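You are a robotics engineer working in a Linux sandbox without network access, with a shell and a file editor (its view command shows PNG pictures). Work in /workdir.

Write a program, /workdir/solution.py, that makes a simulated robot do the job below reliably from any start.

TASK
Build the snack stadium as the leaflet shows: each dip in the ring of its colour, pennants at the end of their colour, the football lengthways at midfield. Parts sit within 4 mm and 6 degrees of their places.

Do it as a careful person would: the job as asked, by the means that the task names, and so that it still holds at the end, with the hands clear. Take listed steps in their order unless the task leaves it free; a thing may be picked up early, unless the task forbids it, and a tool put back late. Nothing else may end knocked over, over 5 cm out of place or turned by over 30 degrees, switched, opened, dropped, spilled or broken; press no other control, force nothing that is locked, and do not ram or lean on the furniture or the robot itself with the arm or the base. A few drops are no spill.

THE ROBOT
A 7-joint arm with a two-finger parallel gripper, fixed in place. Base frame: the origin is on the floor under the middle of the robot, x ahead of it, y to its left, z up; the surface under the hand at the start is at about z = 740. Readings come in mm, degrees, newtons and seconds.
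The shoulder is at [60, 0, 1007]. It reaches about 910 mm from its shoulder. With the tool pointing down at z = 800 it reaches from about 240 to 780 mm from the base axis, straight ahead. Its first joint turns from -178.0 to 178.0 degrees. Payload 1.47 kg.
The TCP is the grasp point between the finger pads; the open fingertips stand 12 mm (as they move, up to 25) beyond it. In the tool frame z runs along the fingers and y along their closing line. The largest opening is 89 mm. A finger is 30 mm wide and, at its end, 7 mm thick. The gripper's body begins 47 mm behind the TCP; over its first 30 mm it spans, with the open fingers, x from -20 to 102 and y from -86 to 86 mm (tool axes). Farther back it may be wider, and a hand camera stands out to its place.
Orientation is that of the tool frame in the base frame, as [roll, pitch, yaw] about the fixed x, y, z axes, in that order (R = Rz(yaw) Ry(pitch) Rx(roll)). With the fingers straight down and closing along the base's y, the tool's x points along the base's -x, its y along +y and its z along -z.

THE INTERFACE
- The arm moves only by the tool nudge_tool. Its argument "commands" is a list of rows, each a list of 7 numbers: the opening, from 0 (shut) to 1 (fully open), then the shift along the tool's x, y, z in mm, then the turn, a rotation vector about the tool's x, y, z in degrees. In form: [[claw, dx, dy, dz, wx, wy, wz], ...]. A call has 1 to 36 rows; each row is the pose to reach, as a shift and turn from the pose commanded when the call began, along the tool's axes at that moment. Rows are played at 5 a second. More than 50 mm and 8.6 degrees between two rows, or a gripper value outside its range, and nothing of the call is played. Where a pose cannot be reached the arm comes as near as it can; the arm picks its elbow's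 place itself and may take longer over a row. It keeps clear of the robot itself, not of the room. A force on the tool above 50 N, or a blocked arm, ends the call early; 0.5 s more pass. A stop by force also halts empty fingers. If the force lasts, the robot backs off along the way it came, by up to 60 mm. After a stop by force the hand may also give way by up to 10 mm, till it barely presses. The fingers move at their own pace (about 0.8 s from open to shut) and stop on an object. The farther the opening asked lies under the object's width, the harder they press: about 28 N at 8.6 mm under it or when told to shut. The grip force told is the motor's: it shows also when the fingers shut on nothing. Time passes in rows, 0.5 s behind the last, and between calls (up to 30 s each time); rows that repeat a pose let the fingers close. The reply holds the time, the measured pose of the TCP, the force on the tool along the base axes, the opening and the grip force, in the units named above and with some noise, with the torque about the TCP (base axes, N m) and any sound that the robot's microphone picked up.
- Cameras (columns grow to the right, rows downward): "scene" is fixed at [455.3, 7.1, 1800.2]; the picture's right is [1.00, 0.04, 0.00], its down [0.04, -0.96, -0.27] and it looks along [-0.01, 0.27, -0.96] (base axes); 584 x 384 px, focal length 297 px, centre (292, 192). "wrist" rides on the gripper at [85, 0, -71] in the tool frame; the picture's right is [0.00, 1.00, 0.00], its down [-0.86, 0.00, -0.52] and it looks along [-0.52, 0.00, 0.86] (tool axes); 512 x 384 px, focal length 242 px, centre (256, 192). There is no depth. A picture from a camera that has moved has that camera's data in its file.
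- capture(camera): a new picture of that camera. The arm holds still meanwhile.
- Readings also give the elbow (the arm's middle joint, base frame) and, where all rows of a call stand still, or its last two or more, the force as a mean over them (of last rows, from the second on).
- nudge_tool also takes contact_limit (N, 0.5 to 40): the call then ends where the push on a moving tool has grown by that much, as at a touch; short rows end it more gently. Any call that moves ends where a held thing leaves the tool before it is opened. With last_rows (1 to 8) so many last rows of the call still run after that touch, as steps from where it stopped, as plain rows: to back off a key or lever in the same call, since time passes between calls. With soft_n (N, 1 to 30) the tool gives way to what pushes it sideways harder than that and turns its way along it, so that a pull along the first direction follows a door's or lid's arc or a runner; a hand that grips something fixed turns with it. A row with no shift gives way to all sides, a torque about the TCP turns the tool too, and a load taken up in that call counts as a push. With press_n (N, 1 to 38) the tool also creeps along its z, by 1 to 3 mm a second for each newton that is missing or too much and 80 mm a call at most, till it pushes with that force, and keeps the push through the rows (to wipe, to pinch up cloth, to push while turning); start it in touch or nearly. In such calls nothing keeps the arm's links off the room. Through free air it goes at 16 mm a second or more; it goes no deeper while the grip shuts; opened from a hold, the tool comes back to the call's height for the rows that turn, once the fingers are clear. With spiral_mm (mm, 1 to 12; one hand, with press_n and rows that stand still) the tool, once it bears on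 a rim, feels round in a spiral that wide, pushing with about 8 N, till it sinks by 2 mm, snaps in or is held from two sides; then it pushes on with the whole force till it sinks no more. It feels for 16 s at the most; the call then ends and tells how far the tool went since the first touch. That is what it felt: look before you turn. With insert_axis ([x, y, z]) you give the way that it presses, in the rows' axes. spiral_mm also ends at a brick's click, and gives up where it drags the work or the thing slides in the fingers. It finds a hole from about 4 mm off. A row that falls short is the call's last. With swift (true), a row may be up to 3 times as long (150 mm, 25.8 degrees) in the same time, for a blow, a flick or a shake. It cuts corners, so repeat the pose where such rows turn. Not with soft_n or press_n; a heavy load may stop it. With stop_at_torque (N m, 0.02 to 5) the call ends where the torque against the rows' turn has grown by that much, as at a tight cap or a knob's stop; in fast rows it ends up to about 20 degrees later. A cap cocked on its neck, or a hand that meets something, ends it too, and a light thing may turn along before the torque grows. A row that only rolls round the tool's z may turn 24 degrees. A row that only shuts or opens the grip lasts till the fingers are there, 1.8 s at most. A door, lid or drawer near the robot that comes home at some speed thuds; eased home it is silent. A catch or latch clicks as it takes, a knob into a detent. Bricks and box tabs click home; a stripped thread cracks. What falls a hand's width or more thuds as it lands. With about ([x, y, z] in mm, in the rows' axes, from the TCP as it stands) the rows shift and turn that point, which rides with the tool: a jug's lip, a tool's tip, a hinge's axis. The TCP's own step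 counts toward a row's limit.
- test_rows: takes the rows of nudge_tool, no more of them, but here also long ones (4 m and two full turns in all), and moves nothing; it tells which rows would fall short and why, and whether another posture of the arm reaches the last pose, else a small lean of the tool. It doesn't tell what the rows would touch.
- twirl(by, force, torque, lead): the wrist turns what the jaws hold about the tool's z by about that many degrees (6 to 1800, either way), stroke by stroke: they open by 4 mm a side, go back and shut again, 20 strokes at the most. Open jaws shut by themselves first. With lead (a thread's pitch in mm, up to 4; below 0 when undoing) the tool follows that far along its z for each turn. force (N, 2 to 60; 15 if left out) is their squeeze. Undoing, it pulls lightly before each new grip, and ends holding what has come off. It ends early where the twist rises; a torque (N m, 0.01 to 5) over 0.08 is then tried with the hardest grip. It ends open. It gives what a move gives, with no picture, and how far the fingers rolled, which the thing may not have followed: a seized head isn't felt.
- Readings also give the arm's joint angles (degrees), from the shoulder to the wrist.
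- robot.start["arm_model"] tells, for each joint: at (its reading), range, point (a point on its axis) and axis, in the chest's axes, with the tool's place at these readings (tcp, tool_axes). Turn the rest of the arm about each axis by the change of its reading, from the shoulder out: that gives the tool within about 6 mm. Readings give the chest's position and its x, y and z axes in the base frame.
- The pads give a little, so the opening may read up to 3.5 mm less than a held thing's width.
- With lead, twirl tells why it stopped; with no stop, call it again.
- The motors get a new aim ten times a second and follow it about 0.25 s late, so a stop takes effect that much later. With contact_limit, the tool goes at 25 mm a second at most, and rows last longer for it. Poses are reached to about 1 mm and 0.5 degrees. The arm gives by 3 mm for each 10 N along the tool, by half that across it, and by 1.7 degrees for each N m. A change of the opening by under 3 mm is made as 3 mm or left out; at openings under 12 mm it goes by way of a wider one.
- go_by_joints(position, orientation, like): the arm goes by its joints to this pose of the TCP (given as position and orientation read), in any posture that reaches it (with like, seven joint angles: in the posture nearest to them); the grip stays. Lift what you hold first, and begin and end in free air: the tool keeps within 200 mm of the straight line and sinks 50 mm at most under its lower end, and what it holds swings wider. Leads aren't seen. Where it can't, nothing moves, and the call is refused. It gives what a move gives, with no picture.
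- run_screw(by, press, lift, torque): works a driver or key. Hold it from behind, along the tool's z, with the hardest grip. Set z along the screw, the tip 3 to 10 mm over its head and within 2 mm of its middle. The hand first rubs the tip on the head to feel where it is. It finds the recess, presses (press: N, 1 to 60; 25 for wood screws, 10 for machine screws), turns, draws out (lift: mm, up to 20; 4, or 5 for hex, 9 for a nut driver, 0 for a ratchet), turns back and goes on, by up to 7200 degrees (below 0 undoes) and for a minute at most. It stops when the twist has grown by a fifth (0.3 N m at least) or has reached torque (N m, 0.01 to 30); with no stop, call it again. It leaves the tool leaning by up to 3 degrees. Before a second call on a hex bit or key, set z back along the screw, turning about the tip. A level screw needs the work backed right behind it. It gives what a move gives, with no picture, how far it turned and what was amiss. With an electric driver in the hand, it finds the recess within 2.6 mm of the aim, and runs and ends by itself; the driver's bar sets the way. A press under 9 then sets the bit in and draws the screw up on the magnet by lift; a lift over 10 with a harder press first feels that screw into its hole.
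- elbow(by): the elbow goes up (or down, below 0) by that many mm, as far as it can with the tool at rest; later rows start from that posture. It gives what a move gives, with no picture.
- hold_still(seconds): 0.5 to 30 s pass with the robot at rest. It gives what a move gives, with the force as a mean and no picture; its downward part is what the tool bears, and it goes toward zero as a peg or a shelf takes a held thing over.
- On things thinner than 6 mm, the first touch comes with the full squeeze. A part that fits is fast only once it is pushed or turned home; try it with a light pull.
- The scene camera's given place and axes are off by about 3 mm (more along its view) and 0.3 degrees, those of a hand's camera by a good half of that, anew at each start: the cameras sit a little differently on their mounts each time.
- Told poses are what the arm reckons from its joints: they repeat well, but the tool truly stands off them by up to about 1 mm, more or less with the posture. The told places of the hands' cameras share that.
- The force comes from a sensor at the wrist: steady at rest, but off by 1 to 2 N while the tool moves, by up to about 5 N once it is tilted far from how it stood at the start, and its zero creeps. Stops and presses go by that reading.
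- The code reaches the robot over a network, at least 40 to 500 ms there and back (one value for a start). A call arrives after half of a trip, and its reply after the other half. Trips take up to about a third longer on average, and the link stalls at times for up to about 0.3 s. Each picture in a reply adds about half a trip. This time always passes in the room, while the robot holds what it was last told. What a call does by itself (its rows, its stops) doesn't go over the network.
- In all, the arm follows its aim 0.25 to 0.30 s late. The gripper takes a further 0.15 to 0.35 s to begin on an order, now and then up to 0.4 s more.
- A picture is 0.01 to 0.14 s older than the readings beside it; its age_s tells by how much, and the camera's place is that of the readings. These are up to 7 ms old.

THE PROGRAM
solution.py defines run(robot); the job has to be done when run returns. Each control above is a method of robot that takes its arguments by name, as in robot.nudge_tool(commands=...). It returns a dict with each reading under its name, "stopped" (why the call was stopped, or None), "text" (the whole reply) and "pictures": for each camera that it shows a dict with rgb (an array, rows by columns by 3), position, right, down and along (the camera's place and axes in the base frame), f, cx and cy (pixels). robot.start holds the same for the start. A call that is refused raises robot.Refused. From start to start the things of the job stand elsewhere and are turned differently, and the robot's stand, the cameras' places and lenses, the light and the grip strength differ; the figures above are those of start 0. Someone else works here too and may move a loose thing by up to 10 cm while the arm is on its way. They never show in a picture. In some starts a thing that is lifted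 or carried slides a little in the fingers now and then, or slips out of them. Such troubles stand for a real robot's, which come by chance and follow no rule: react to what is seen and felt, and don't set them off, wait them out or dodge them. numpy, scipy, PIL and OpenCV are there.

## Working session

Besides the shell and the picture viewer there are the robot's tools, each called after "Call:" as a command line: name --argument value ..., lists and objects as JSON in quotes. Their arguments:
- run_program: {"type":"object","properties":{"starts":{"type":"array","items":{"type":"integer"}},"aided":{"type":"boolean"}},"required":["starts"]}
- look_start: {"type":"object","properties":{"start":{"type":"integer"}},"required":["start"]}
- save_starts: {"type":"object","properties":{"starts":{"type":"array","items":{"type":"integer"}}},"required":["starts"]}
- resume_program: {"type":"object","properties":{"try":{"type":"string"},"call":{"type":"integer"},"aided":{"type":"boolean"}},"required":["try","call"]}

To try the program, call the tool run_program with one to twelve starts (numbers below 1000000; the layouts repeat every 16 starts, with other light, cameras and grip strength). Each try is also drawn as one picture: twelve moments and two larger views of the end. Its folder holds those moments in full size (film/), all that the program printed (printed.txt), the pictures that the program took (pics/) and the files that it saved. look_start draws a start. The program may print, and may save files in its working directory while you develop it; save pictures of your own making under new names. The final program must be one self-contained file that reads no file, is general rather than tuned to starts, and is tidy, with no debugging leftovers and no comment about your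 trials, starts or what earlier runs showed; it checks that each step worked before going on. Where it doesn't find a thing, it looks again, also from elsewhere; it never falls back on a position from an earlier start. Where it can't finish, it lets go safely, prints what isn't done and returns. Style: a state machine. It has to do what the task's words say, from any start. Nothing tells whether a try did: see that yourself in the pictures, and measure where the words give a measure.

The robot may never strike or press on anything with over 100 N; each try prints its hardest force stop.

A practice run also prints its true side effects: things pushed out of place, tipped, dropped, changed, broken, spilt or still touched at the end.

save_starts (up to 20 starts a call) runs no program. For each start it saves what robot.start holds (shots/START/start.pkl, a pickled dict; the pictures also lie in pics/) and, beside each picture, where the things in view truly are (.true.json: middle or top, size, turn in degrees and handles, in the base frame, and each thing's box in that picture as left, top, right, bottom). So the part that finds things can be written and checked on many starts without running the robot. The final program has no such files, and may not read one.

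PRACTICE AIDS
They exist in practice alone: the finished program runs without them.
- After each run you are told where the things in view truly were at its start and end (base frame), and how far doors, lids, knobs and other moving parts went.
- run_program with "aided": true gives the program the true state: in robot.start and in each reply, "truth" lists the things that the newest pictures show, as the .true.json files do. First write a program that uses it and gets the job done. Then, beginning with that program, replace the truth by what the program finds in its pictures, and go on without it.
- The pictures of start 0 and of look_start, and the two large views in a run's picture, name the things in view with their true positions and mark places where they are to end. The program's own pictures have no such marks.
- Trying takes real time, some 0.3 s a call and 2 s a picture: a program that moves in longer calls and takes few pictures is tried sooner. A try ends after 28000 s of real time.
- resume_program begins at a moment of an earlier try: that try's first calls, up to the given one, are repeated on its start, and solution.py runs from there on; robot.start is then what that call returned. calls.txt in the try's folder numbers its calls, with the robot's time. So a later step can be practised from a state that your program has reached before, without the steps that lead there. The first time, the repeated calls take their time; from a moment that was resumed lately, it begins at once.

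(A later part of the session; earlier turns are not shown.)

View /workdir/tmp/o.png

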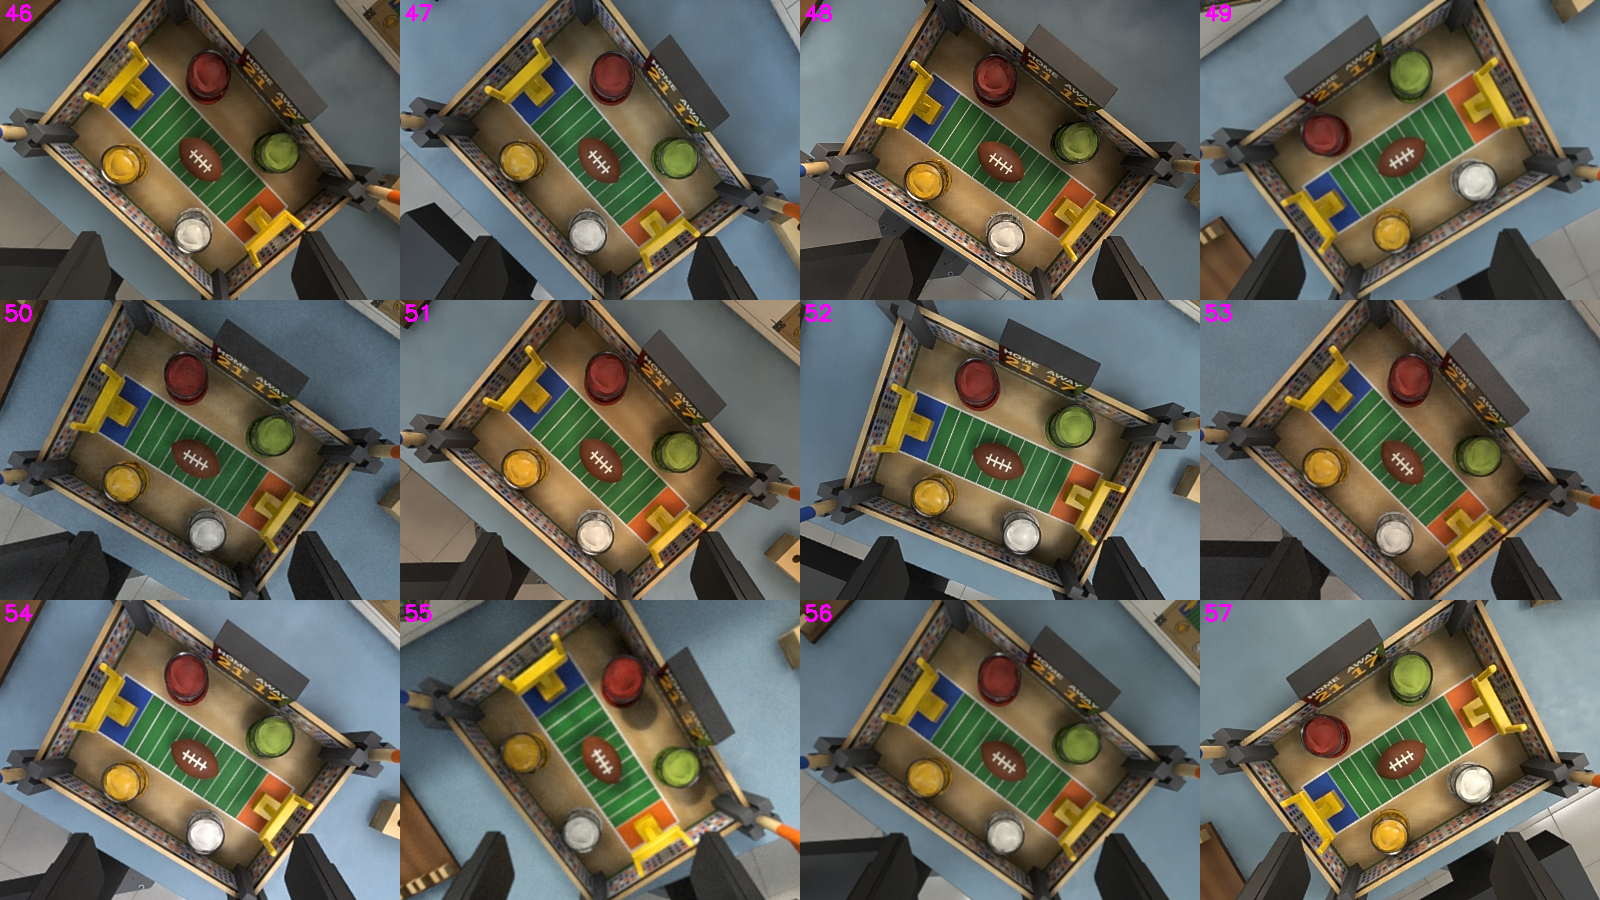

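```bash
cd /workdir; ls; wc -l src/*; cat dev/build.py; cat src/_head.py src/a_geometry.py src/b_shapes.py
```

```text
dev
pics
runs
shots
solution.py
src
start0
tmp
    13 src/_head.py
    74 src/a_geometry.py
   329 src/b_shapes.py
   297 src/c_vision.py
   135 src/d_parts.py
   112 src/e_hunt.py
   222 src/e_world.py
   160 src/f_arm.py
   161 src/g_plan.py
   641 src/h_job.py
  2144 total
import glob,sys
def text(upto='z'):
    fs=['src/_head.py']+sorted(f for f in glob.glob('src/[a-z]*.py') if f[4]<=upto)
    return '\n\n\n'.join(open(f).read().strip('\n') for f in fs)+'\n'
if __name__=='__main__':
    t=text()
    for extra in sys.argv[1:]: t+='\n\n'+open(extra).read()
    open('solution.py','w').write(t); compile(t,'solution.py','exec'); print(t.count('\n'),'lines')
"""Builds the snack stadium of the leaflet."""

from contextlib import suppress
from dataclasses import dataclass, field
from enum import Enum, auto
from functools import cached_property, lru_cache
from itertools import chain, islice, product

import cv2
import numpy as np
from scipy.optimize import least_squares
from scipy.spatial import ConvexHull
from scipy.spatial.transform import Rotation
# ---------------------------------------------------------------- geometry

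UP = np.array([0.0, 0.0, 1.0])
inv = np.linalg.inv
norm = np.linalg.norm


def pose(position=(0, 0, 0), rotation=np.eye(3)):
    T = np.eye(4)
    T[:3, :3], T[:3, 3] = rotation, position
    return T


def shift(x, y, z):
    return pose((x, y, z))


def turn(axis, degrees):
    return pose(rotation=Rotation.from_euler(axis, degrees, degrees=True).as_matrix())


def flat(x, y, z, yaw):
    return shift(x, y, z) @ turn("z", yaw)


def raised(T, mm):
    return shift(0, 0, mm) @ T


def twist(step):
    """The pose of six numbers: a shift in mm and a rotation vector in degrees."""
    return pose(step[:3], Rotation.from_rotvec(step[3:], degrees=True).as_matrix())


def twists(steps):
    poses = np.tile(np.eye(4), (len(steps), 1, 1))
    poses[:, :3, :3], poses[:, :3, 3] = Rotation.from_rotvec(steps[:, 3:], degrees=True).as_matrix(), steps[:, :3]
    return poses


def untwist(T):
    return np.r_[T[:3, 3], Rotation.from_matrix(T[:3, :3]).as_rotvec(degrees=True)]


def apply(T, points):
    return np.asarray(points, float) @ T[:3, :3].T + T[:3, 3]


def unit(v):
    return v / np.maximum(norm(v, axis=-1, keepdims=True), 1e-9)


def wrap(degrees):
    return (degrees + 180) % 360 - 180


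def bearing(v):
    return np.degrees(np.arctan2(v[1], v[0]))


def swing(a, b):
    """The smallest turn that takes direction a to direction b."""
    axis = np.cross(a, b)
    return twist(np.r_[0, 0, 0, unit(axis) * np.degrees(np.arctan2(norm(axis), a @ b))])


def about(point, T):
    return shift(*point) @ T @ shift(*-np.asarray(point, float))


def gap(A, B):
    """Distance in mm and angle in degrees between two poses."""
    step = untwist(inv(A) @ B)
    return norm(step[:3]), norm(step[3:])
# ---------------------------------------------------------------- shapes

def rectangle(hx, hy, z, x=0, y=0):
    return np.array([(x + a * hx, y + b * hy, z) for a, b in ((1, 1), (-1, 1), (-1, -1), (1, -1))], float)


def circle(r, z, x=0, y=0, n=16):
    a = np.arange(n) * 2 * np.pi / n
    return np.c_[x + r * np.cos(a), y + r * np.sin(a), np.full(n, z)]


def lattice(*axes):
    return np.stack(np.meshgrid(*axes, indexing="ij"), -1).reshape(-1, len(axes)).astype(float)


def span(low, high, step):
    return np.linspace(low, high, int(np.ceil((high - low) / step)) + 1)


class Shape:
    """A rigid thing in its own frame: edges to look for, convex solids, and spots of known paint."""

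    def __init__(self, spacing=2.5, **coats):
        """Coats name the paints of its surface, each with the height where it begins."""
        self.spacing, self.coats = spacing, coats
        self.points = self.directions = self.corners = np.zeros((0, 3))
        self.lathes, self.fillings, self.solids, self.spots, self.marks = [], [], [], [], []

    def edges(self, points, directions):
        self.points = np.r_[self.points, points]
        self.directions = np.r_[self.directions, unit(np.broadcast_to(directions, points.shape))]

    def line(self, a, b):
        length = norm(b - a)
        rim = min(2.0, 0.3 * length)
        self.edges(a + unit(b - a) * span(rim, length - rim, self.spacing)[:, None], b - a)

    def loop(self, corners):
        for a, b in zip(corners, np.roll(corners, -1, 0)):
            self.line(a, b)

    def ring(self, r, z, x=0, y=0):
        points = circle(r, z, x, y, max(12, int(6.3 * r / self.spacing)))
        self.edges(points, np.cross(UP, points - (x, y, z)))

    def solid(self, *corners):
        corners = np.concatenate(corners)
        self.solids.append((corners, np.unique(ConvexHull(corners).equations.round(4), axis=0)))
        self.corners = np.r_[self.corners, corners]

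    def cage(self, a, b):
        self.loop(a)
        self.loop(b)
        for p, q in zip(a, b):
            self.line(p, q)

    def box(self, hx, hy, z0, z1, x=0, y=0, edges=True):
        ends = rectangle(hx, hy, z0, x, y), rectangle(hx, hy, z1, x, y)
        self.solid(*ends)
        if edges:
            self.cage(*ends)

    def lathe(self, radii, heights, frame=np.eye(4)):
        """A convex body of revolution about the frame's z; its edges depend on the viewpoint."""
        z = span(heights[0], heights[-1], self.spacing)
        r = np.interp(z, heights, radii)
        self.lathes.append((frame, (r[1:] + r[:-1]) / 2, (z[1:] + z[:-1]) / 2, np.diff(r) / np.diff(z)))
        self.solid(*(apply(frame, circle(0.97 * a, b, n=12)) for a, b in list(zip(radii, heights))))

    def filling(self, r, z, brim):
        """The edge of what fills a cup, which shows only against the far wall."""
        self.fillings.append((circle(r, z, n=int(6.3 * r / self.spacing)), r, brim))

    def paint(self, name, xs, ys, zs, weight=1.0):
        """Spots that show this paint, or with a negative weight spots that must not."""
        self.spots.append((name, lattice(xs, ys, zs), weight))

    def mark(self, normal, light, dark, hue=(0.3, 0.4, 0.3)):
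        """Spots on one face that are light and dark in this hue; they tell apart poses with the same outline."""
        self.marks.append((np.array(normal, float), hue, light, dark))

    @cached_property
    def middle(self):
        return shift(0, 0, self.corners[:, 2].max() / 2)

    @cached_property
    def skin(self):
        """Points all over the solids' faces."""
        points = []
        for corners, _ in self.solids:
            for a, b, c in corners[ConvexHull(corners).simplices]:
                n = int(max(norm(b - a), norm(c - a), norm(c - b)) / 6) + 1
                u, v = lattice(range(n + 1), range(n + 1)).T / n
                points.append((a + np.outer(u, b - a) + np.outer(v, c - a))[u + v < 1.001])
        points = np.concatenate(points)
        return points[np.unique(np.round(points / 3), axis=0, return_index=True)[1]]

    @cached_property
    def rests(self):
        """The turns in which it can lie on a level top, and how likely each is."""
        hull, centre = ConvexHull(self.corners), self.skin.mean(0)
        planes, face = np.unique(hull.equations.round(2), axis=0, return_inverse=True)
        a, b, c = self.corners[hull.simplices].transpose(1, 0, 2)
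        normals = unit(planes[:, :3])
        feet = centre + normals * ((self.corners - centre) @ normals.T).max(0)[:, None]
        stable = (feet @ hull.equations[:, :3].T + hull.equations[:, 3]).max(1) < 0.5
        weights = np.sqrt(np.bincount(face.ravel(), norm(np.cross(b - a, c - a), axis=1)))[stable]
        return np.array([swing(normal + 1e-6, -UP) for normal in normals[stable]]), weights / weights.sum()

    def unlike(self, A, B):
        """How far the thing sticks out of itself between two poses, or its ends are apart."""
        step = inv(A) @ B
        return max(-self.depth(apply(step, self.corners)).min(), norm(step[:3, 2] - UP) * self.middle[2, 3])

    def depth(self, points):
        """How deep each point lies inside the solids; below 0 outside."""
        return np.max([-(points @ planes[:, :3].T + planes[:, 3]).max(1) for _, planes in self.solids], 0)

    def outline(self, eye):
        """Edge points and their directions for an eye given in the thing's frame."""
        points, directions = [self.points], [self.directions]
        for frame, r, z, slope in self.lathes:
            e = apply(inv(frame), eye)
            cosine = (r + slope * (e[2] - z)) / max(np.hypot(e[0], e[1]), 1e-6)
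            keep = abs(cosine) < 1
            for side in (1, -1):
                a = np.arctan2(e[1], e[0]) + side * np.arccos(cosine[keep])
                p = np.c_[r[keep] * np.cos(a), r[keep] * np.sin(a), z[keep]]
                points.append(apply(frame, p))
                directions.append(unit(np.cross(np.c_[np.cos(a), np.sin(a), -slope[keep]], e - p)) @ frame[:3, :3].T)
        for edge, r, brim in self.fillings:
            seen = edge + (eye - edge) * (brim - edge[0, 2]) / max(eye[2] - edge[0, 2], 10)
            keep = norm(seen[:, :2], axis=1) < r
            points.append(seen[keep])
            directions.append(unit(np.cross(UP, edge[keep])))
        return np.concatenate(points), np.concatenate(directions)


DECK = 12.0
RINGS = {"red": (-62, 74), "green": (62, 74), "yellow": (-62, -74), "white": (62, -74)}
CORNERS = [(-150, 110), (150, 110), (150, -110), (-150, -110)]
GOAL_PEGS = [(-113, 0), (113, 0)]
TOWER_HEIGHT, WALL_HEIGHT, FOOTBALL_AXIS = 75.0, 58.0, 17.9


def board_shape():
    s = Shape(4)
    s.box(169.4, 129.5, 0, DECK - 0.3, edges=False)
    s.loop(rectangle(169.4, 129.5, DECK - 0.3))
    s.loop(rectangle(132.5, 39.4, DECK + 0.55))
    for colour, (x, y) in RINGS.items():
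        s.solid(circle(27.5, DECK, x, y), circle(27.5, DECK + 6, x, y))
        s.paint(colour, span(x - 12, x + 12, 8), span(y - 12, y + 12, 8), [DECK], 0.5)
    for places, half, top, height in ((CORNERS, 6.05, 4.25, 30.3), (GOAL_PEGS, 5.05, 3.2, 12.4)):
        for x, y in places:
            foot, neck, head = (rectangle(w, w, DECK + z, x, y) for w, z in ((half, 0), (half, height - 3.2), (top, height)))
            s.solid(foot, neck, head)
            s.cage(foot, neck)
    s.paint("grass", span(-83, 83, 18.5), span(-30, 30, 10), [DECK])
    s.paint("blue", [-125, -100], span(-30, 30, 6), [DECK])
    s.paint("orange", [125, 100], span(-30, 30, 6), [DECK])
    s.paint("wood", span(-120, 120, 10), [-116, 116], [DECK])
    return s


def dip_shape(colour):
    s = Shape(slate=0, **{colour: 35})
    s.lathe([22.2, 23.6], [2, 30])
    s.solid(circle(24.6, 31), circle(24.6, 35.4))
    s.ring(21.25, 0.8)
    s.ring(25, 35.5)
    s.ring(22.65, 35.5)
    s.filling(22.35, 32.9, 35.5)
    s.paint(colour, span(-12, 12, 4), span(-12, 12, 4), [35.5])
    return s


def goal_shape():
    s = Shape(lemon=0)
    s.box(13.9, 13.9, 0, 17)
    s.box(4.4, 4.4, 17, 60)
    s.box(5.9, 31.9, 60, 70)
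    for y in (-29.25, 29.25):
        s.lathe([2.9, 2.9], [70, 103.2], shift(0, y, 0))
        s.ring(2.9, 103.2, 0, y)
    s.paint("lemon", [-3, 0, 3], span(-28, 28, 3), [70])
    s.paint("lemon", [-11, 11], span(-11, 11, 3), [17], 0.5)
    return s


def football_shape():
    s = Shape(brown=0)
    t = np.sin(np.linspace(-1.4, 1.4, 11))
    s.lathe(21.7 * (1 - abs(t) ** 2.23) ** 0.73, 35.45 * t, shift(0, 0, FOOTBALL_AXIS) @ turn("y", 90))
    s.paint("brown", span(-16, 16, 4), [-14, -11, 11, 14], [30], 0.6)
    s.paint("brown", [-27, -24, 24, 27], [-3, 0, 3], [28], 0.4)
    s.mark(UP, lattice(span(-10, 10, 2), [0], [39]), lattice(span(-10, 10, 4), [-11, 11], [36]))
    return s


def tower_shape():
    def section(half, slot, z):
        side = [(half, -half, z), (half, -slot, z), (11, -slot, z), (11, slot, z), (half, slot, z)]
        return np.concatenate([apply(turn("z", a), side) for a in (0, 90, 180, 270)])

    s = Shape(slate=0)
    s.loop(section(17.35, 3.5, 0))
    s.loop(section(17.95, 3.5, TOWER_HEIGHT))
    for foot, top in zip(section(17.7, 3.9, 0), section(17.7, 3.9, TOWER_HEIGHT)):
        s.line(foot, top)
    s.ring(6.3, TOWER_HEIGHT)
    s.loop(rectangle(6.5, 6.5, 0))
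    s.box(10.95, 10.95, 0.3, TOWER_HEIGHT, edges=False)
    for x, y in lattice([-10.63, 10.63], [-10.63, 10.63]):
        s.box(6.67, 6.67, 0.3, TOWER_HEIGHT, x, y, edges=False)
    s.paint("slate", [-15, -11, -8, 8, 11, 15], [-15, -11, -8, 8, 11, 15], [TOWER_HEIGHT])
    s.mark(-UP, circle(7.6, 0, n=4), rectangle(5.4, 5.4, 0))
    s.mark(UP, rectangle(5.4, 5.4, TOWER_HEIGHT), circle(5.6, TOWER_HEIGHT, n=4))
    return s


def wall_shape(half):
    s = Shape(grass=0, crowd=9, black=51, wood=57)
    s.box(half, 3, 0.3, WALL_HEIGHT - 0.3)
    s.paint("wood", span(3 - half, half - 3, 2), [0], [WALL_HEIGHT])
    s.paint("wood", np.r_[span(-half - 20, -half - 3, 2), span(half + 3, half + 20, 2)], [0], [WALL_HEIGHT], -0.5)
    for side in (1, -1):
        s.mark((0, side, 0), *(lattice(span(-90, 90, 10), [3 * side], [z]) for z in (5, 53)), hue=(-1, 2, -1))
    return s


def scoreboard_shape():
    s = Shape(black=0)
    section = np.array([(0, 10.7, 0), (0, 10.7, 54), (0, -10.7, 54), (0, -10.7, 0),
                        (0, -3.6, 0), (0, -3.6, 13.6), (0, 3.6, 13.6), (0, 3.6, 0)])
    s.cage(section - (44.6, 0, 0), section + (44.6, 0, 0))
    s.box(44.6, 10.7, 13.6, 54, edges=False)
    for y in (-7.15, 7.15):
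        s.box(44.6, 3.55, 0, 13.6, 0, y, edges=False)
    s.paint("black", span(-40, 40, 4), span(-7, 7, 3.5), [54])
    for side in (1, -1):
        s.mark((0, side, 0), *(lattice(span(-38, 38, 2), [10.7 * side], [z]) for z in (45, 9)))
    return s


def pennant_shape(colour):
    """The flag points along x."""
    s = Shape(2, wood=0, **{colour: 55})
    s.lathe([5.85, 5.85], [1, 54.6])
    s.lathe([6.05, 6.05], [54.6, 86.9])
    for r, z in ((5.85, 0.5), (6.05, 54.6), (6.05, 86.9), (4.2, 89.6)):
        s.ring(r, z)
    s.solid(circle(5.8, 86.9, n=8), circle(4.2, 89.6, n=8))
    flag = np.array([(6, 0, 56.3), (48.8, 0, 70.2), (6, 0, 84.7)])
    s.solid(flag + (0, 1, 0), flag - (0, 1, 0))
    for y in (-1, 1):
        s.line(flag[0] + (0, y, 0), flag[1] + (0, y, 0))
        s.line(flag[1] + (0, y, 0), flag[2] + (0, y, 0))
    s.paint("wood", [-2, 0, 2], [-2, 0, 2], [89])
    s.paint(colour, span(8, 40, 2), [0], [70])
    s.paint(colour, span(8, 20, 2), [0], [64], 0.5)
    s.paint(colour, span(8, 20, 2), [0], [77], 0.5)
    return s


def holder_shape():
    s = Shape(4)
    s.box(82, 22, 0, 28)
    s.paint("wood", span(-76, 76, 6), [-16, -10, 10, 16], [28])
    s.paint("wood", span(-76, 76, 6), [-34, 34], [28], -0.3)
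    s.paint("wood", [-94, 94], span(-16, 16, 4), [28], -0.3)
    return s


def rack_bay_shape():
    """The stretch of the rack that bears one wall."""
    s = Shape()
    s.box(80, 20, 0, 7.5)
    for x, y in lattice([-70, 70], [-8, 8]):
        s.box(7, 3.7, 7.5, 24, x, y)
    return s


def leaflet_shape():
    s = Shape(8)
    sheet = apply(turn("x", 60), rectangle(210, 148.5, 0, 0, 148.5))
    s.loop(sheet)
    s.solid(sheet, sheet[:2] * (1, 1, 0))
    for up in span(15, 280, 45):
        s.paint("paper", span(-195, 195, 15), [up * 0.5], [up * 0.866])
    for up in span(15, 280, 90):
        s.paint("paper", [-235, 235], [up * 0.5], [up * 0.866], -0.5)
    s.paint("paper", span(-195, 195, 15), [-15], [0], -2)
    return s


WRIST = np.concatenate([circle(r, z, n=60) for r, z in ((100, -207), (124, -247), (100, -290))])


def fingertip(opening):
    """How far the fingertips stand beyond the TCP."""
    return np.sqrt(3025 - (opening / 2 - 9) ** 2) - 29.9


def fingers_shape(opening):
    """Fingers and their links in the tool frame."""
    s = Shape(5)
    tip, pad = fingertip(opening), opening / 2
    elbow = np.interp(opening, [12, 89], [58, 86]), np.interp(opening, [12, 50, 89], [-42, -50, -68])
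    for side in (1, -1):
        def level(half, y0, y1, z):
            return rectangle(half, (y1 - y0) / 2, z, 0, side * (y0 + y1) / 2)
        s.solid(level(15, pad, pad + 7, tip), level(15, pad, pad + 7, tip - 13))
        s.solid(level(15, pad, pad + 13, tip - 13), level(15, pad, pad + 13, tip - 40))
        s.solid(level(15, pad + 2, pad + 13, tip - 40), level(15, pad + 2, pad + 33, tip - 58), level(15, pad + 2, pad + 33, tip - 68))
        s.solid(level(8, pad + 20, pad + 33, tip - 56), level(8, 30, elbow[0], elbow[1] + 4), level(8, 30, elbow[0], elbow[1] - 15))
    return s


@lru_cache(None)
def hand_shape(opening):
    """Fingers, body, wrist and camera in the tool frame."""
    s = fingers_shape(opening)
    s.box(21, 50, -78, -47, edges=False)
    s.box(47, 50, -150, -78, -9, edges=False)
    s.box(48, 48, -200, -150, edges=False)
    s.box(17, 14, -98, -65, 91, edges=False)
    s.skin = np.r_[s.skin, WRIST]
    return s
```

```bash
cd /workdir; cat src/c_vision.py src/d_parts.py
```

```text
# ---------------------------------------------------------------- vision

PAINTS = {"red": (120, 45, 38), "green": (106, 123, 54), "yellow": (168, 130, 37), "white": (181, 176, 166),
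          "grass": (50, 101, 53), "blue": (44, 68, 128), "orange": (178, 88, 36), "wood": (168, 144, 105),
          "brown": (87, 50, 33), "slate": (76, 77, 77), "black": (50, 48, 47), "paper": (150, 148, 137),
          "crowd": (130, 128, 126), "lemon": (168, 130, 24)}
FINGER_GREY = (40.15, 38.31, 36.92)
QUARTER = np.array([[0, 1], [-1, 0]])


def tint(rgb):
    """Two ratios of colour, which light and shade hardly change, and the brightness."""
    r, g, b = np.log(np.moveaxis(np.asarray(rgb, np.float32), -1, 0).clip(0) + 15)
    return r - g, b - g, (r + g + b) / 3


def likeness(tints, paint):
    red, blue, light = tint(PAINTS[paint])
    widths = 0.07 + 0.2 * abs(red), 0.07 + 0.3 * abs(blue), 0.5 + 0.6 * np.hypot(red, blue)
    return np.exp(-0.5 * sum(((a - b) / w) ** 2 for a, b, w in zip(tints, (red, blue, light), widths)))


def told_camera(shot):
    return pose(shot["position"], Rotation.from_matrix(np.c_[shot["right"], shot["down"], shot["along"]]).as_matrix())


class Picture:
    """A picture of the wrist camera, with where camera and hand were."""

    def __init__(self, shot, camera, tool, opening, gains):
        self.camera, self.tool = camera, tool
        self.lens = np.array([[shot["f"], 0, shot["cx"] - 0.5], [0, shot["f"], shot["cy"] - 0.5], [0, 0, 1]])
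        self.image = cv2.GaussianBlur(np.asarray(shot["rgb"] * gains, np.float32), (0, 0), 0.6)
        self.fingers = [(fingers_shape(round(opening)), tool)]
        self.clear = np.zeros(self.image.shape[:2], np.float32)
        self.clear[2:366, 2:-2] = 1
        for corners, _ in self.fingers[0][0].solids:
            cv2.fillConvexPoly(self.clear, cv2.convexHull(self.project(apply(tool, corners)).round().astype(np.int32)), 0)
        self.clear = cv2.erode(self.clear, np.ones((5, 5)))

    @property
    def eye(self):
        return self.camera[:3, 3]

    @cached_property
    def tints(self):
        return tint(self.image)

    def project(self, points):
        q = apply(inv(self.camera), points) @ self.lens.T
        return q[..., :2] / np.maximum(q[..., 2:], 1.0)

    def inside(self, uv):
        return (uv > 4).all(-1) & (uv[..., 0] < self.image.shape[1] - 5) & (uv[..., 1] < 364)

    def plan_view(self, source, corner, cell, size, z):
        """Source, laid onto a level grid at height z; columns run along x and rows along y."""
        grid = np.array([[cell, 0, corner[0]], [0, cell, corner[1]], [0, 0, z], [0, 0, 1]])
        return cv2.warpPerspective(source, self.lens @ inv(self.camera)[:3] @ grid, tuple(size),
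                                   flags=cv2.INTER_LINEAR | cv2.WARP_INVERSE_MAP)


def white_balance(pictures):
    """Gains that take out most of the colour cast, judged by the grey of the fingers."""
    inner = np.s_[20:355, 20:-20]
    greys = [np.log(picture.image[inner][cv2.erode(1 - picture.clear, np.ones((21, 21)))[inner] > 0] + 0.1).mean(0) for picture in pictures]
    cast = np.mean(greys, 0) - np.log(FINGER_GREY)
    return np.exp(0.8 * (cast.mean() - cast))


def sample(image, uv):
    uv = uv.astype(np.float32)
    return cv2.remap(image, uv[..., 0], uv[..., 1], cv2.INTER_CUBIC, borderMode=cv2.BORDER_REPLICATE)


def hidden(points, eye, bodies, margin):
    """Which points lie behind the solids of the bodies, each grown by margin."""
    result = np.zeros(len(points), bool)
    for shape, at in bodies:
        p, e = apply(inv(at), points), apply(inv(at), eye)
        low, high = shape.corners.min(0), shape.corners.max(0)
        middle = (low + high) / 2 - e
        near = np.flatnonzero(norm(np.cross(unit(p - e), middle), axis=1) < norm(high - low) / 2 + 3)
        for _, planes in shape.solids if len(near) else ():
            a = p[near] @ planes[:, :3].T + planes[:, 3] - margin
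            b = e @ planes[:, :3].T + planes[:, 3] - margin
            t = a / np.where(a == b, 1e-9, a - b)
            result[near] |= np.where(a > b, t, 0).max(1).clip(0) < np.where(a <= b, t, 1).min(1).clip(None, 1)
    return result


def visible_edges(shape, at, picture, others):
    """The thing's edge points that the picture can show: in space, in the picture, and their normals there."""
    points, directions = shape.outline(apply(inv(at), picture.eye))
    points, directions = apply(at, points), directions @ at[:3, :3].T
    uv = picture.project(points)
    along = picture.project(points + 0.1 * directions) - uv
    keep = picture.inside(uv) & (norm(along, axis=1) * norm(points - picture.eye, axis=1) > 0.02 * picture.lens[0, 0])
    keep[keep] = ~hidden(points[keep], picture.eye, [(shape, at)], -0.2)
    keep[keep] = ~hidden(points[keep] + 3 * unit(picture.eye - points[keep]), picture.eye, others + picture.fingers, 0.7)
    return points[keep], uv[keep], unit(along[keep]) @ QUARTER


def nearest_edges(picture, uv, normals, reach):
    """Offset along each normal to the likeliest edge within reach, and that edge's strength."""
    steps = np.arange(-reach - 1, reach + 1.01, 0.5)
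    across = uv[:, None] + normals[:, None] * steps[:, None]
    along = (normals @ QUARTER)[:, None]
    profile = sum(sample(picture.image, across + k * along) for k in (-1, 0, 1)) / 3
    slope = norm(profile[:, 2:] - profile[:, :-2], axis=2)
    peaks = (slope[:, 1:-1] >= slope[:, 2:]) & (slope[:, 1:-1] > slope[:, :-2])
    rank = peaks * np.sqrt(slope[:, 1:-1]) * np.exp(-0.7 * (steps[2:-2] / reach) ** 2)
    best, rows = rank.argmax(1) + 1, np.arange(len(uv))
    a, b, c = (slope[rows, best + k] for k in (-1, 0, 1))
    return steps[best + 1] + 0.25 * (a - c) / np.minimum(a - 2 * b + c, -1e-6), b * peaks.any(1)


@lru_cache(None)
def scatter(x=0, y=0, z=0, pitch=0, yaw=0):
    """A grid of small moves that reaches this far (mm, degrees) each way."""
    steps = [span(-far, far, step) if far else [0] for far, step in ((x, 1), (y, 1), (z, 1), (0, 1), (pitch, 2), (yaw, 2))]
    return np.array([twist(step) for step in lattice(*steps)])


def seek(shape, start, pictures, moves, others=()):
    """Of the start moved by each of the moves (base frame), the pose whose edges lie best on the pictures'."""
    scores = np.zeros(len(moves))
    for picture in pictures:
        points, _, normals = visible_edges(shape, start, picture, list(others))
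        if len(points) >= 25:
            chosen = slice(None, None, len(points) // 150 + 1)
            uv = picture.project(points[chosen] @ moves[:, :3, :3].transpose(0, 2, 1) + moves[:, None, :3, 3])
            across, along = (norm(sample(picture.image, uv + d) - sample(picture.image, uv - d), axis=2)
                             for d in (normals[chosen], normals[chosen] @ QUARTER))
            scores += ((across - along).clip(0) / (across + 15)).mean(1)
    poses = moves @ start
    return poses[np.argmax(scores - 0.001 * norm(poses[:, :3, 3] - start[:3, 3], axis=1))]


@dataclass
class Fit:
    at: np.ndarray
    support: float = 0.0
    count: int = 0


def fit(shape, start, pictures, spread, others=(), frame=None, reaches=(4, 3, 2, 1.5, 1.5), prior=None):
    """Draw the thing's edges onto those in the pictures.

    Spread tells how far (mm and degrees, along and about the frame's axes) it may be from the prior pose.
    """
    prior = start if prior is None else prior
    frame = prior if frame is None else frame
    stiffness = np.diag(1 / np.square(spread))
    result = Fit(start)
    for reach in reaches:
        rows, offsets, strengths = [], [], []
        for picture in pictures:
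            points, uv, normals = visible_edges(shape, result.at, picture, list(others))
            if len(points) == 0:
                continue
            offset, strength = nearest_edges(picture, uv, normals, reach)
            pull = np.stack([((picture.project(points + 0.01 * axis) - uv) * normals).sum(1) * 100 for axis in frame[:3, :3].T], 1)
            rows.append(np.c_[pull, np.radians(np.cross(apply(inv(frame), points), pull))])
            offsets.append(offset)
            strengths.append(strength)
        if sum(map(len, rows)) < 8:
            return Fit(start)
        J, offset, strength = map(np.concatenate, (rows, offsets, strengths))
        so_far = untwist(inv(frame) @ result.at @ inv(prior) @ frame)
        trust = np.clip((strength - 2) / 12, 0, 1)
        step = np.zeros(6)
        for _ in range(6):
            weight = trust / (1 + ((offset - J @ step) / (0.3 * reach)) ** 2) ** 2 / reach ** 2 * 2
            information = J.T @ (J * weight[:, None])
            step = np.linalg.solve(information + stiffness, J.T @ (weight * offset) - stiffness @ so_far)
        good = (abs(offset - J @ step) < 0.7) * np.clip((strength - 2) / 6, 0, 1)
        result = Fit(frame @ twist(step) @ inv(frame) @ result.at, good.mean(), len(good))
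    return result


def calibrate(pictures, fits):
    """How the wrist camera sits off its told place, from views of one thing out of different directions."""
    def misfit(x):
        mount, thing = twist(x[:6]), fits[0].at @ twist(x[6:])
        terms = [x[:6] / [1.5, 1.5, 1.5, 0.15, 0.15, 0.15]]
        for picture, seen in zip(pictures, fits):
            error = untwist(inv(thing) @ picture.camera @ mount @ inv(picture.camera) @ seen.at)
            terms.append(error / [0.3, 0.3, 0.3, 0.07, 0.07, 0.05])
        return np.concatenate(terms)

    best = least_squares(misfit, np.zeros(12), loss="soft_l1", f_scale=2).x
    return twist(best[:6]), fits[0].at @ twist(best[6:])


def paint_match(shape, at, pictures, others=()):
    """How well the thing's painted spots show their paints, from 0 to 1."""
    total = weights = 0.0
    for paint, spots, weight in shape.spots:
        points, seen = apply(at, spots), []
        for picture in pictures:
            uv = picture.project(points)
            shown = picture.inside(uv) & ~hidden(points + UP, picture.eye, list(others) + picture.fingers, 0.5)
            if shown.any():
                seen.extend(likeness(tint(sample(picture.image, uv[None, shown])), paint)[0])
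        if seen:
            total, weights = total + weight * np.mean(seen), weights + max(weight, 0)
    return total / max(weights, 0.1)


def mark_match(shape, at, pictures, others):
    """Above 0 where the thing's marks show as they should, below 0 where they don't; squarer and nearer views count more."""
    total = 0.0
    for picture in pictures:
        for normal, hue, *spots in shape.marks:
            spots = [apply(at, points) for points in spots]
            sight = picture.eye - spots[0].mean(0)
            weight = (max(at[:3, :3] @ normal @ unit(sight), 0) * 250 / norm(sight)) ** 2
            shown = [points[picture.inside(picture.project(points)) & ~hidden(points + 3 * unit(sight), picture.eye, others + picture.fingers, 1)]
                     for points in spots]
            if weight > 0.02 and all(len(part) > 0.6 * len(points) for part, points in zip(shown, spots)):
                light, dark = (np.mean(np.log(sample(picture.image, picture.project(points)[None]).clip(0) + 15) @ hue) for points in shown)
                total += weight * (light - dark - 0.05)
    return total


def edge_tensor(image):
    """Each pixel's slope of colour: its direction as a doubled angle (two maps) and its squared strength."""
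    gx, gy = (cv2.Sobel(image, -1, *order, scale=0.25) for order in ((1, 0), (0, 1)))
    return np.dstack([part @ np.ones(3, np.float32) for part in (gx * gx - gy * gy, 2 * gx * gy, gx * gx + gy * gy)])


class Sweep:
    """Several pictures laid onto level grids: whatever lies at a grid's height looks the same in all of them."""

    def __init__(self, pictures, middle, half, cell):
        self.pictures, self.cell = pictures, cell
        self.corner = np.asarray(middle[:2]) - half
        self.size = np.full(2, int(2 * half / cell) + 1)
        self.levels = {}

    def cover(self, z):
        return [picture.plan_view(picture.clear, self.corner, self.cell, self.size, z) for picture in self.pictures]

    def level(self, z):
        """Edge directions as doubled angles (two maps)."""
        if z not in self.levels:
            edges, cover = np.zeros((*self.size, 2), np.float32), self.cover(z)
            for picture, weight in zip(self.pictures, cover):
                x, y, width, height = cv2.boundingRect((weight > 0).astype(np.uint8))
                if width:
                    size, window = np.array([width, height]), np.s_[y:y + height, x:x + width]
                    fine = picture.plan_view(picture.image, self.corner + self.cell * np.array([x - 0.25, y - 0.25]), self.cell / 2, 2 * size, z)
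                    tensor = cv2.GaussianBlur(cv2.resize(edge_tensor(fine), tuple(size), interpolation=cv2.INTER_AREA), (3, 3), 0.6)
                    edges[window] += tensor[..., :2] * (weight[window] / (tensor[..., 2] + 150))[..., None]
            self.levels[z] = edges / (sum(cover) + 0.2)[..., None]
        return self.levels[z]

    def painted(self, paint, z):
        cover = self.cover(z)
        views = (picture.plan_view(likeness(picture.tints, paint).astype(np.float32), self.corner, self.cell, self.size, z)
                 for picture in self.pictures)
        return sum(view * weight for view, weight in zip(views, cover)) / (sum(cover) + 0.2)

    def correlate(self, source, points, weights):
        cells = np.round(points[:, :2] / self.cell).astype(int)
        radius = abs(cells).max()
        kernel = np.zeros((2 * radius + 1,) * 2, np.float32)
        np.add.at(kernel, (cells[:, 1] + radius, cells[:, 0] + radius), weights)
        return cv2.filter2D(source.astype(np.float32), -1, kernel, borderType=cv2.BORDER_CONSTANT)

    def candidates(self, shape, rest, period, most=60):
        """The likeliest poses of a thing that lies as in rest, but anywhere and turned by up to period degrees."""
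        points, directions = shape.outline(apply(inv(rest), rest[:3, 3] + 1e4 * UP))
        points, directions = apply(rest, points), directions @ rest[:3, :3].T
        eyes = circle(300, rest[2, 3] + 600, n=5)
        keep = (abs(directions[:, 2]) < 0.3) & (sum(~hidden(points, eye, [(shape, rest)], -1.5) for eye in eyes) >= 4)
        points, doubled = points[keep], 2 * np.arctan2(directions[keep, 1], directions[keep, 0]) + np.pi
        heights = 3 * np.round(points[:, 2] / 3)
        levels, counts = np.unique(heights, return_counts=True)
        levels = levels[counts > 0.25 * counts.max()]
        paints = [(self.painted(paint, 3 * round(apply(rest, spots)[:, 2].mean() / 3)), apply(rest, spots), weight)
                  for paint, spots, weight in shape.spots]
        size = norm(points[:, :2], axis=1).max()
        yaws = span(0, period, np.degrees(2.5 * self.cell / size))[:-1] if period else [0]
        best, which = np.zeros((2, *self.size), np.float32)
        for yaw in yaws:
            turned, angles = apply(turn("z", yaw), points), doubled + 2 * np.radians(yaw)
            edge = sum(self.correlate(self.level(z)[..., k], turned[heights == z], wave(angles[heights == z]) / np.isin(heights, levels).sum())
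                       for z in levels for k, wave in enumerate((np.cos, np.sin)))
            colour = sum(self.correlate(source, apply(turn("z", yaw), spots), weight / len(spots)) for source, spots, weight in paints)
            score = edge.clip(0) * colour.clip(0) / sum(max(weight, 0) for *_, weight in paints)
            best, which = np.maximum(best, score), np.where(score > best, yaw, which)
        rows, columns = np.nonzero((best == cv2.dilate(best, np.ones((9, 9)))) & (best > 0.01))
        order = np.argsort(-best[rows, columns])[:most]
        return [(best[r, c], flat(*self.corner + self.cell * np.array([c, r]), 0, which[r, c]) @ rest)
                for r, c in zip(rows[order], columns[order])]
# ---------------------------------------------------------------- parts and their places

FLIP = turn("x", 180)
PADS = (0, 0, 12)


@dataclass(eq=False)
class Grip:
    tool: np.ndarray
    width: float
    cost: float
    makeshift: bool = False


@dataclass(eq=False)
class Pinch:
    """A spot of a part that may come between the pads, however it lies. Line has its y along the closing line."""
    line: np.ndarray
    width: float
    cost: float
    skew: float = 0             # how far along the line's z the two touched spots lie off it


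def grips(width, heights, tilts, yaws=(0,), xs=(0,), cost=0.0):
    """Grips from above, the preferred values first. Tilt raises the camera's side about the closing line."""
    return [Grip(turn("z", yaw) @ shift(x, 0, height) @ FLIP @ about(PADS, turn("y", tilt)), width,
                 cost + 0.7 * i + 0.6 * j + 0.3 * k + 1.5 * n)
            for i, height in enumerate(heights) for j, tilt in enumerate(tilts)
            for k, x in enumerate(xs) for n, yaw in enumerate(yaws)]


def pinches(width, lines, zs, xs=(0,), ys=(0,), cost=0.0):
    return [Pinch(shift(*point) @ line, width, cost + 0.3 * i) for line in lines for i, point in enumerate(lattice(xs, ys, zs))]


def wall_pinches():
    """By its faces, by its long edges, or across those edges at a slant."""
    slanted = [Pinch(shift(0, 0, WALL_HEIGHT / 2) @ turn("x", 90 + side * np.degrees(roll)), WALL_HEIGHT * np.cos(roll) + 6 * np.sin(roll),
                     6 * roll, WALL_HEIGHT / 2 * np.sin(roll) - 3 * np.cos(roll)) for roll in (0.3, 0.5) for side in (1, -1)]
    return pinches(6, [ACROSS_Y], (47, 11, 53, 5)) + pinches(WALL_HEIGHT, [ACROSS_Z], [WALL_HEIGHT / 2]) + slanted


@dataclass(eq=False)
class Kind:
    name: str
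    shape: Shape
    period: int                 # it looks the same after this turn; 0 for a round thing
    cell: float = 2             # the grid on which it is searched
    evidence: float = 1         # how much of the usual evidence it takes to find it
    stands: float = 0           # height of its foot over the table as it is supplied
    grips: list = field(default_factory=list)
    pinches: list = field(default_factory=list)
    rests: tuple = ()           # ways to lay it on the table, each with the regrips still needed to stand it up
    entry: float = 0            # how far over its seat it first meets what takes it
    squeeze: float = 12         # how far under its width the jaws are asked to shut
    press: float = 6            # the push that counts as a touch
    wobble: float = 0.3         # how freely it turns about the upright between the pads
    sag: float = 15             # room to leave under it on the way, in case it slides in the fingers
    tolerance: float = 3.5      # how far off its place it may seem and still be left

    @property
    def turns(self):
        return [turn("z", angle) for angle in range(0, 360, self.period or 15)]

    @property
    def twins(self):
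        """Turns that leave its outline as it is, so that only its marks tell them apart."""
        if self is FOOTBALL:
            return [about((0, 0, FOOTBALL_AXIS), turn("x", angle)) for angle in range(0, 360, 6)]
        return [np.eye(4)] + [about(self.shape.middle[:3, 3], FLIP)] * bool(self.shape.marks)


TILTS = (0, 10, 20, 28, 35, 42, -10, -20)
ACROSS_X, ACROSS_Y, ACROSS_Z = turn("z", 90), np.eye(4), turn("x", 90)
UPRIGHT = ((0, np.eye(4)),)
ON_SIDE = ((1, turn("y", 90)), (1, turn("y", -90)))
ON_FACE = ((2, turn("x", 90)), (2, turn("x", -90)))

BOARD = Kind("board", board_shape(), 360, cell=8)
LEAFLET = Kind("leaflet", leaflet_shape(), 100, cell=8, evidence=0.7)       # it stands facing the robot, give or take 50 degrees
HOLDER = Kind("pennant holder", holder_shape(), 180, cell=3)
RACK_BAY = rack_bay_shape()
DIPS = {colour: Kind(colour + " dip", dip_shape(colour), 0, entry=6, squeeze=5, press=4, sag=0,
                     grips=grips(50, (35, 39), (0, 10, 20, 30, -10)), rests=UPRIGHT + ON_SIDE,
                     pinches=pinches(49, [ACROSS_Y], (27, 22)) + pinches(35.5, [ACROSS_Z], [18], cost=2)) for colour in RINGS}
GOAL = Kind("goal post", goal_shape(), 180, entry=12.4, rests=UPRIGHT + ON_SIDE + ((1.3, turn("x", 73)),),
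            grips=grips(12, (72, 78), TILTS, yaws=(90,)) + grips(64, (80, 88), TILTS, cost=5),
            pinches=pinches(9, [ACROSS_Y, ACROSS_X], (36, 30, 42)) + pinches(28, [ACROSS_Y, ACROSS_X], [12], cost=1)
            + pinches(64, [ACROSS_Y], [65], xs=(3, -3), cost=1) + pinches(12, [ACROSS_X], [65], cost=1))
FOOTBALL = Kind("football", football_shape(), 180, evidence=1.6, entry=1, squeeze=5.4, press=3, wobble=2, sag=0, tolerance=2.3,
                grips=grips(43.4, (29, 32), (0, 10, 20, 30, -10)),
                rests=[(abs(roll) / 60, turn("x", roll)) for roll in (0, 60, -60, 120, -120)],
                pinches=pinches(43.4, [turn("x", roll) for roll in range(0, 180, 10)], [FOOTBALL_AXIS]))
TOWER = Kind("tower", tower_shape(), 90, entry=30.3, grips=grips(36, (66, 73), TILTS), rests=UPRIGHT + ON_SIDE,
             pinches=pinches(36, [ACROSS_Y], (45, 30, 58, 17)) + pinches(75, [ACROSS_Z], [37.5], cost=2))
LONG_WALL = Kind("long wall", wall_shape(137.6), 180, cell=3, stands=8, entry=TOWER_HEIGHT, sag=24, rests=ON_FACE, pinches=wall_pinches(),
                 grips=grips(6, (54, 58, 62, 66), (22, 15, 30, 5, 42, -15, -25), xs=(20, 12))
                 + grips(6, (58, 62, 66), (15, 22, 5, 30), xs=(36,), cost=3))
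SHORT_WALL = Kind("short wall", wall_shape(97.6), 180, cell=3, stands=8, entry=TOWER_HEIGHT, sag=20, rests=ON_FACE, pinches=wall_pinches(),
                  grips=grips(6, (54, 58, 62, 65), (8, 15, 0, 25, 40, -15, -25), xs=(15, 20, 26, 33))
                  + grips(6, (56, 62), (35, 25, 45), xs=(-30, -42), cost=7) + grips(6, (56, 62), (-15, -25), xs=(42,), cost=7))
SCOREBOARD = Kind("scoreboard", scoreboard_shape(), 180, entry=14, tolerance=2.3, grips=grips(22, (50, 56), TILTS),
                  rests=UPRIGHT + ON_SIDE + ON_FACE,
                  pinches=pinches(22, [ACROSS_Y], (36, 24), xs=(0, 20, -20)) + pinches(54, [ACROSS_Z], [27], xs=(0, 15, -15)))
PENNANTS = {colour: Kind(colour + " pennant", pennant_shape(colour), 360, stands=6, entry=25, wobble=4, tolerance=4,
                         grips=grips(12.2, (79, 85), TILTS, yaws=(0, 180)), rests=ON_FACE,
                         pinches=pinches(12, [turn("z", roll) for roll in range(0, 180, 6)], (50, 44, 38, 70, 25)))
            for colour in ("blue", "orange")}
WALLS = (LONG_WALL, SHORT_WALL)


@dataclass(eq=False)
class Slot:
    step: int
    kind: Kind
    seat: np.ndarray
    attempts: int = 0

    def __str__(self):
        return "the {} at ({:.0f}, {:.0f}) on the board".format(self.kind.name, *self.seat[:2, 3])


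def leaflet_steps():
    """Every part's seat on the board, whose x runs from the blue end to the orange one, in the leaflet's order."""
    slots = [Slot(2, DIPS[colour], shift(x, y, DECK + 0.5)) for colour, (x, y) in RINGS.items()]
    slots += [Slot(3, GOAL, shift(x, y, DECK + 0.5)) for x, y in GOAL_PEGS]
    slots += [Slot(4, FOOTBALL, shift(0, 0, DECK + 0.5))]
    slots += [Slot(5, TOWER, shift(x, y, DECK)) for x, y in CORNERS]
    slots += [Slot(6, LONG_WALL, shift(0, y, DECK)) for y in (110, -110)]
    slots += [Slot(6, SHORT_WALL, flat(x, 0, DECK, 90)) for x in (150, -150)]
    slots += [Slot(7, SCOREBOARD, shift(0, 110, DECK + WALL_HEIGHT - SCOREBOARD.entry))]
    for x, y in CORNERS:
        kind = PENNANTS["orange" if x > 0 else "blue"]
        slots.append(Slot(8, kind, flat(x, y, DECK + TOWER_HEIGHT - kind.entry, 0 if x > 0 else 180)))
    return slots
```

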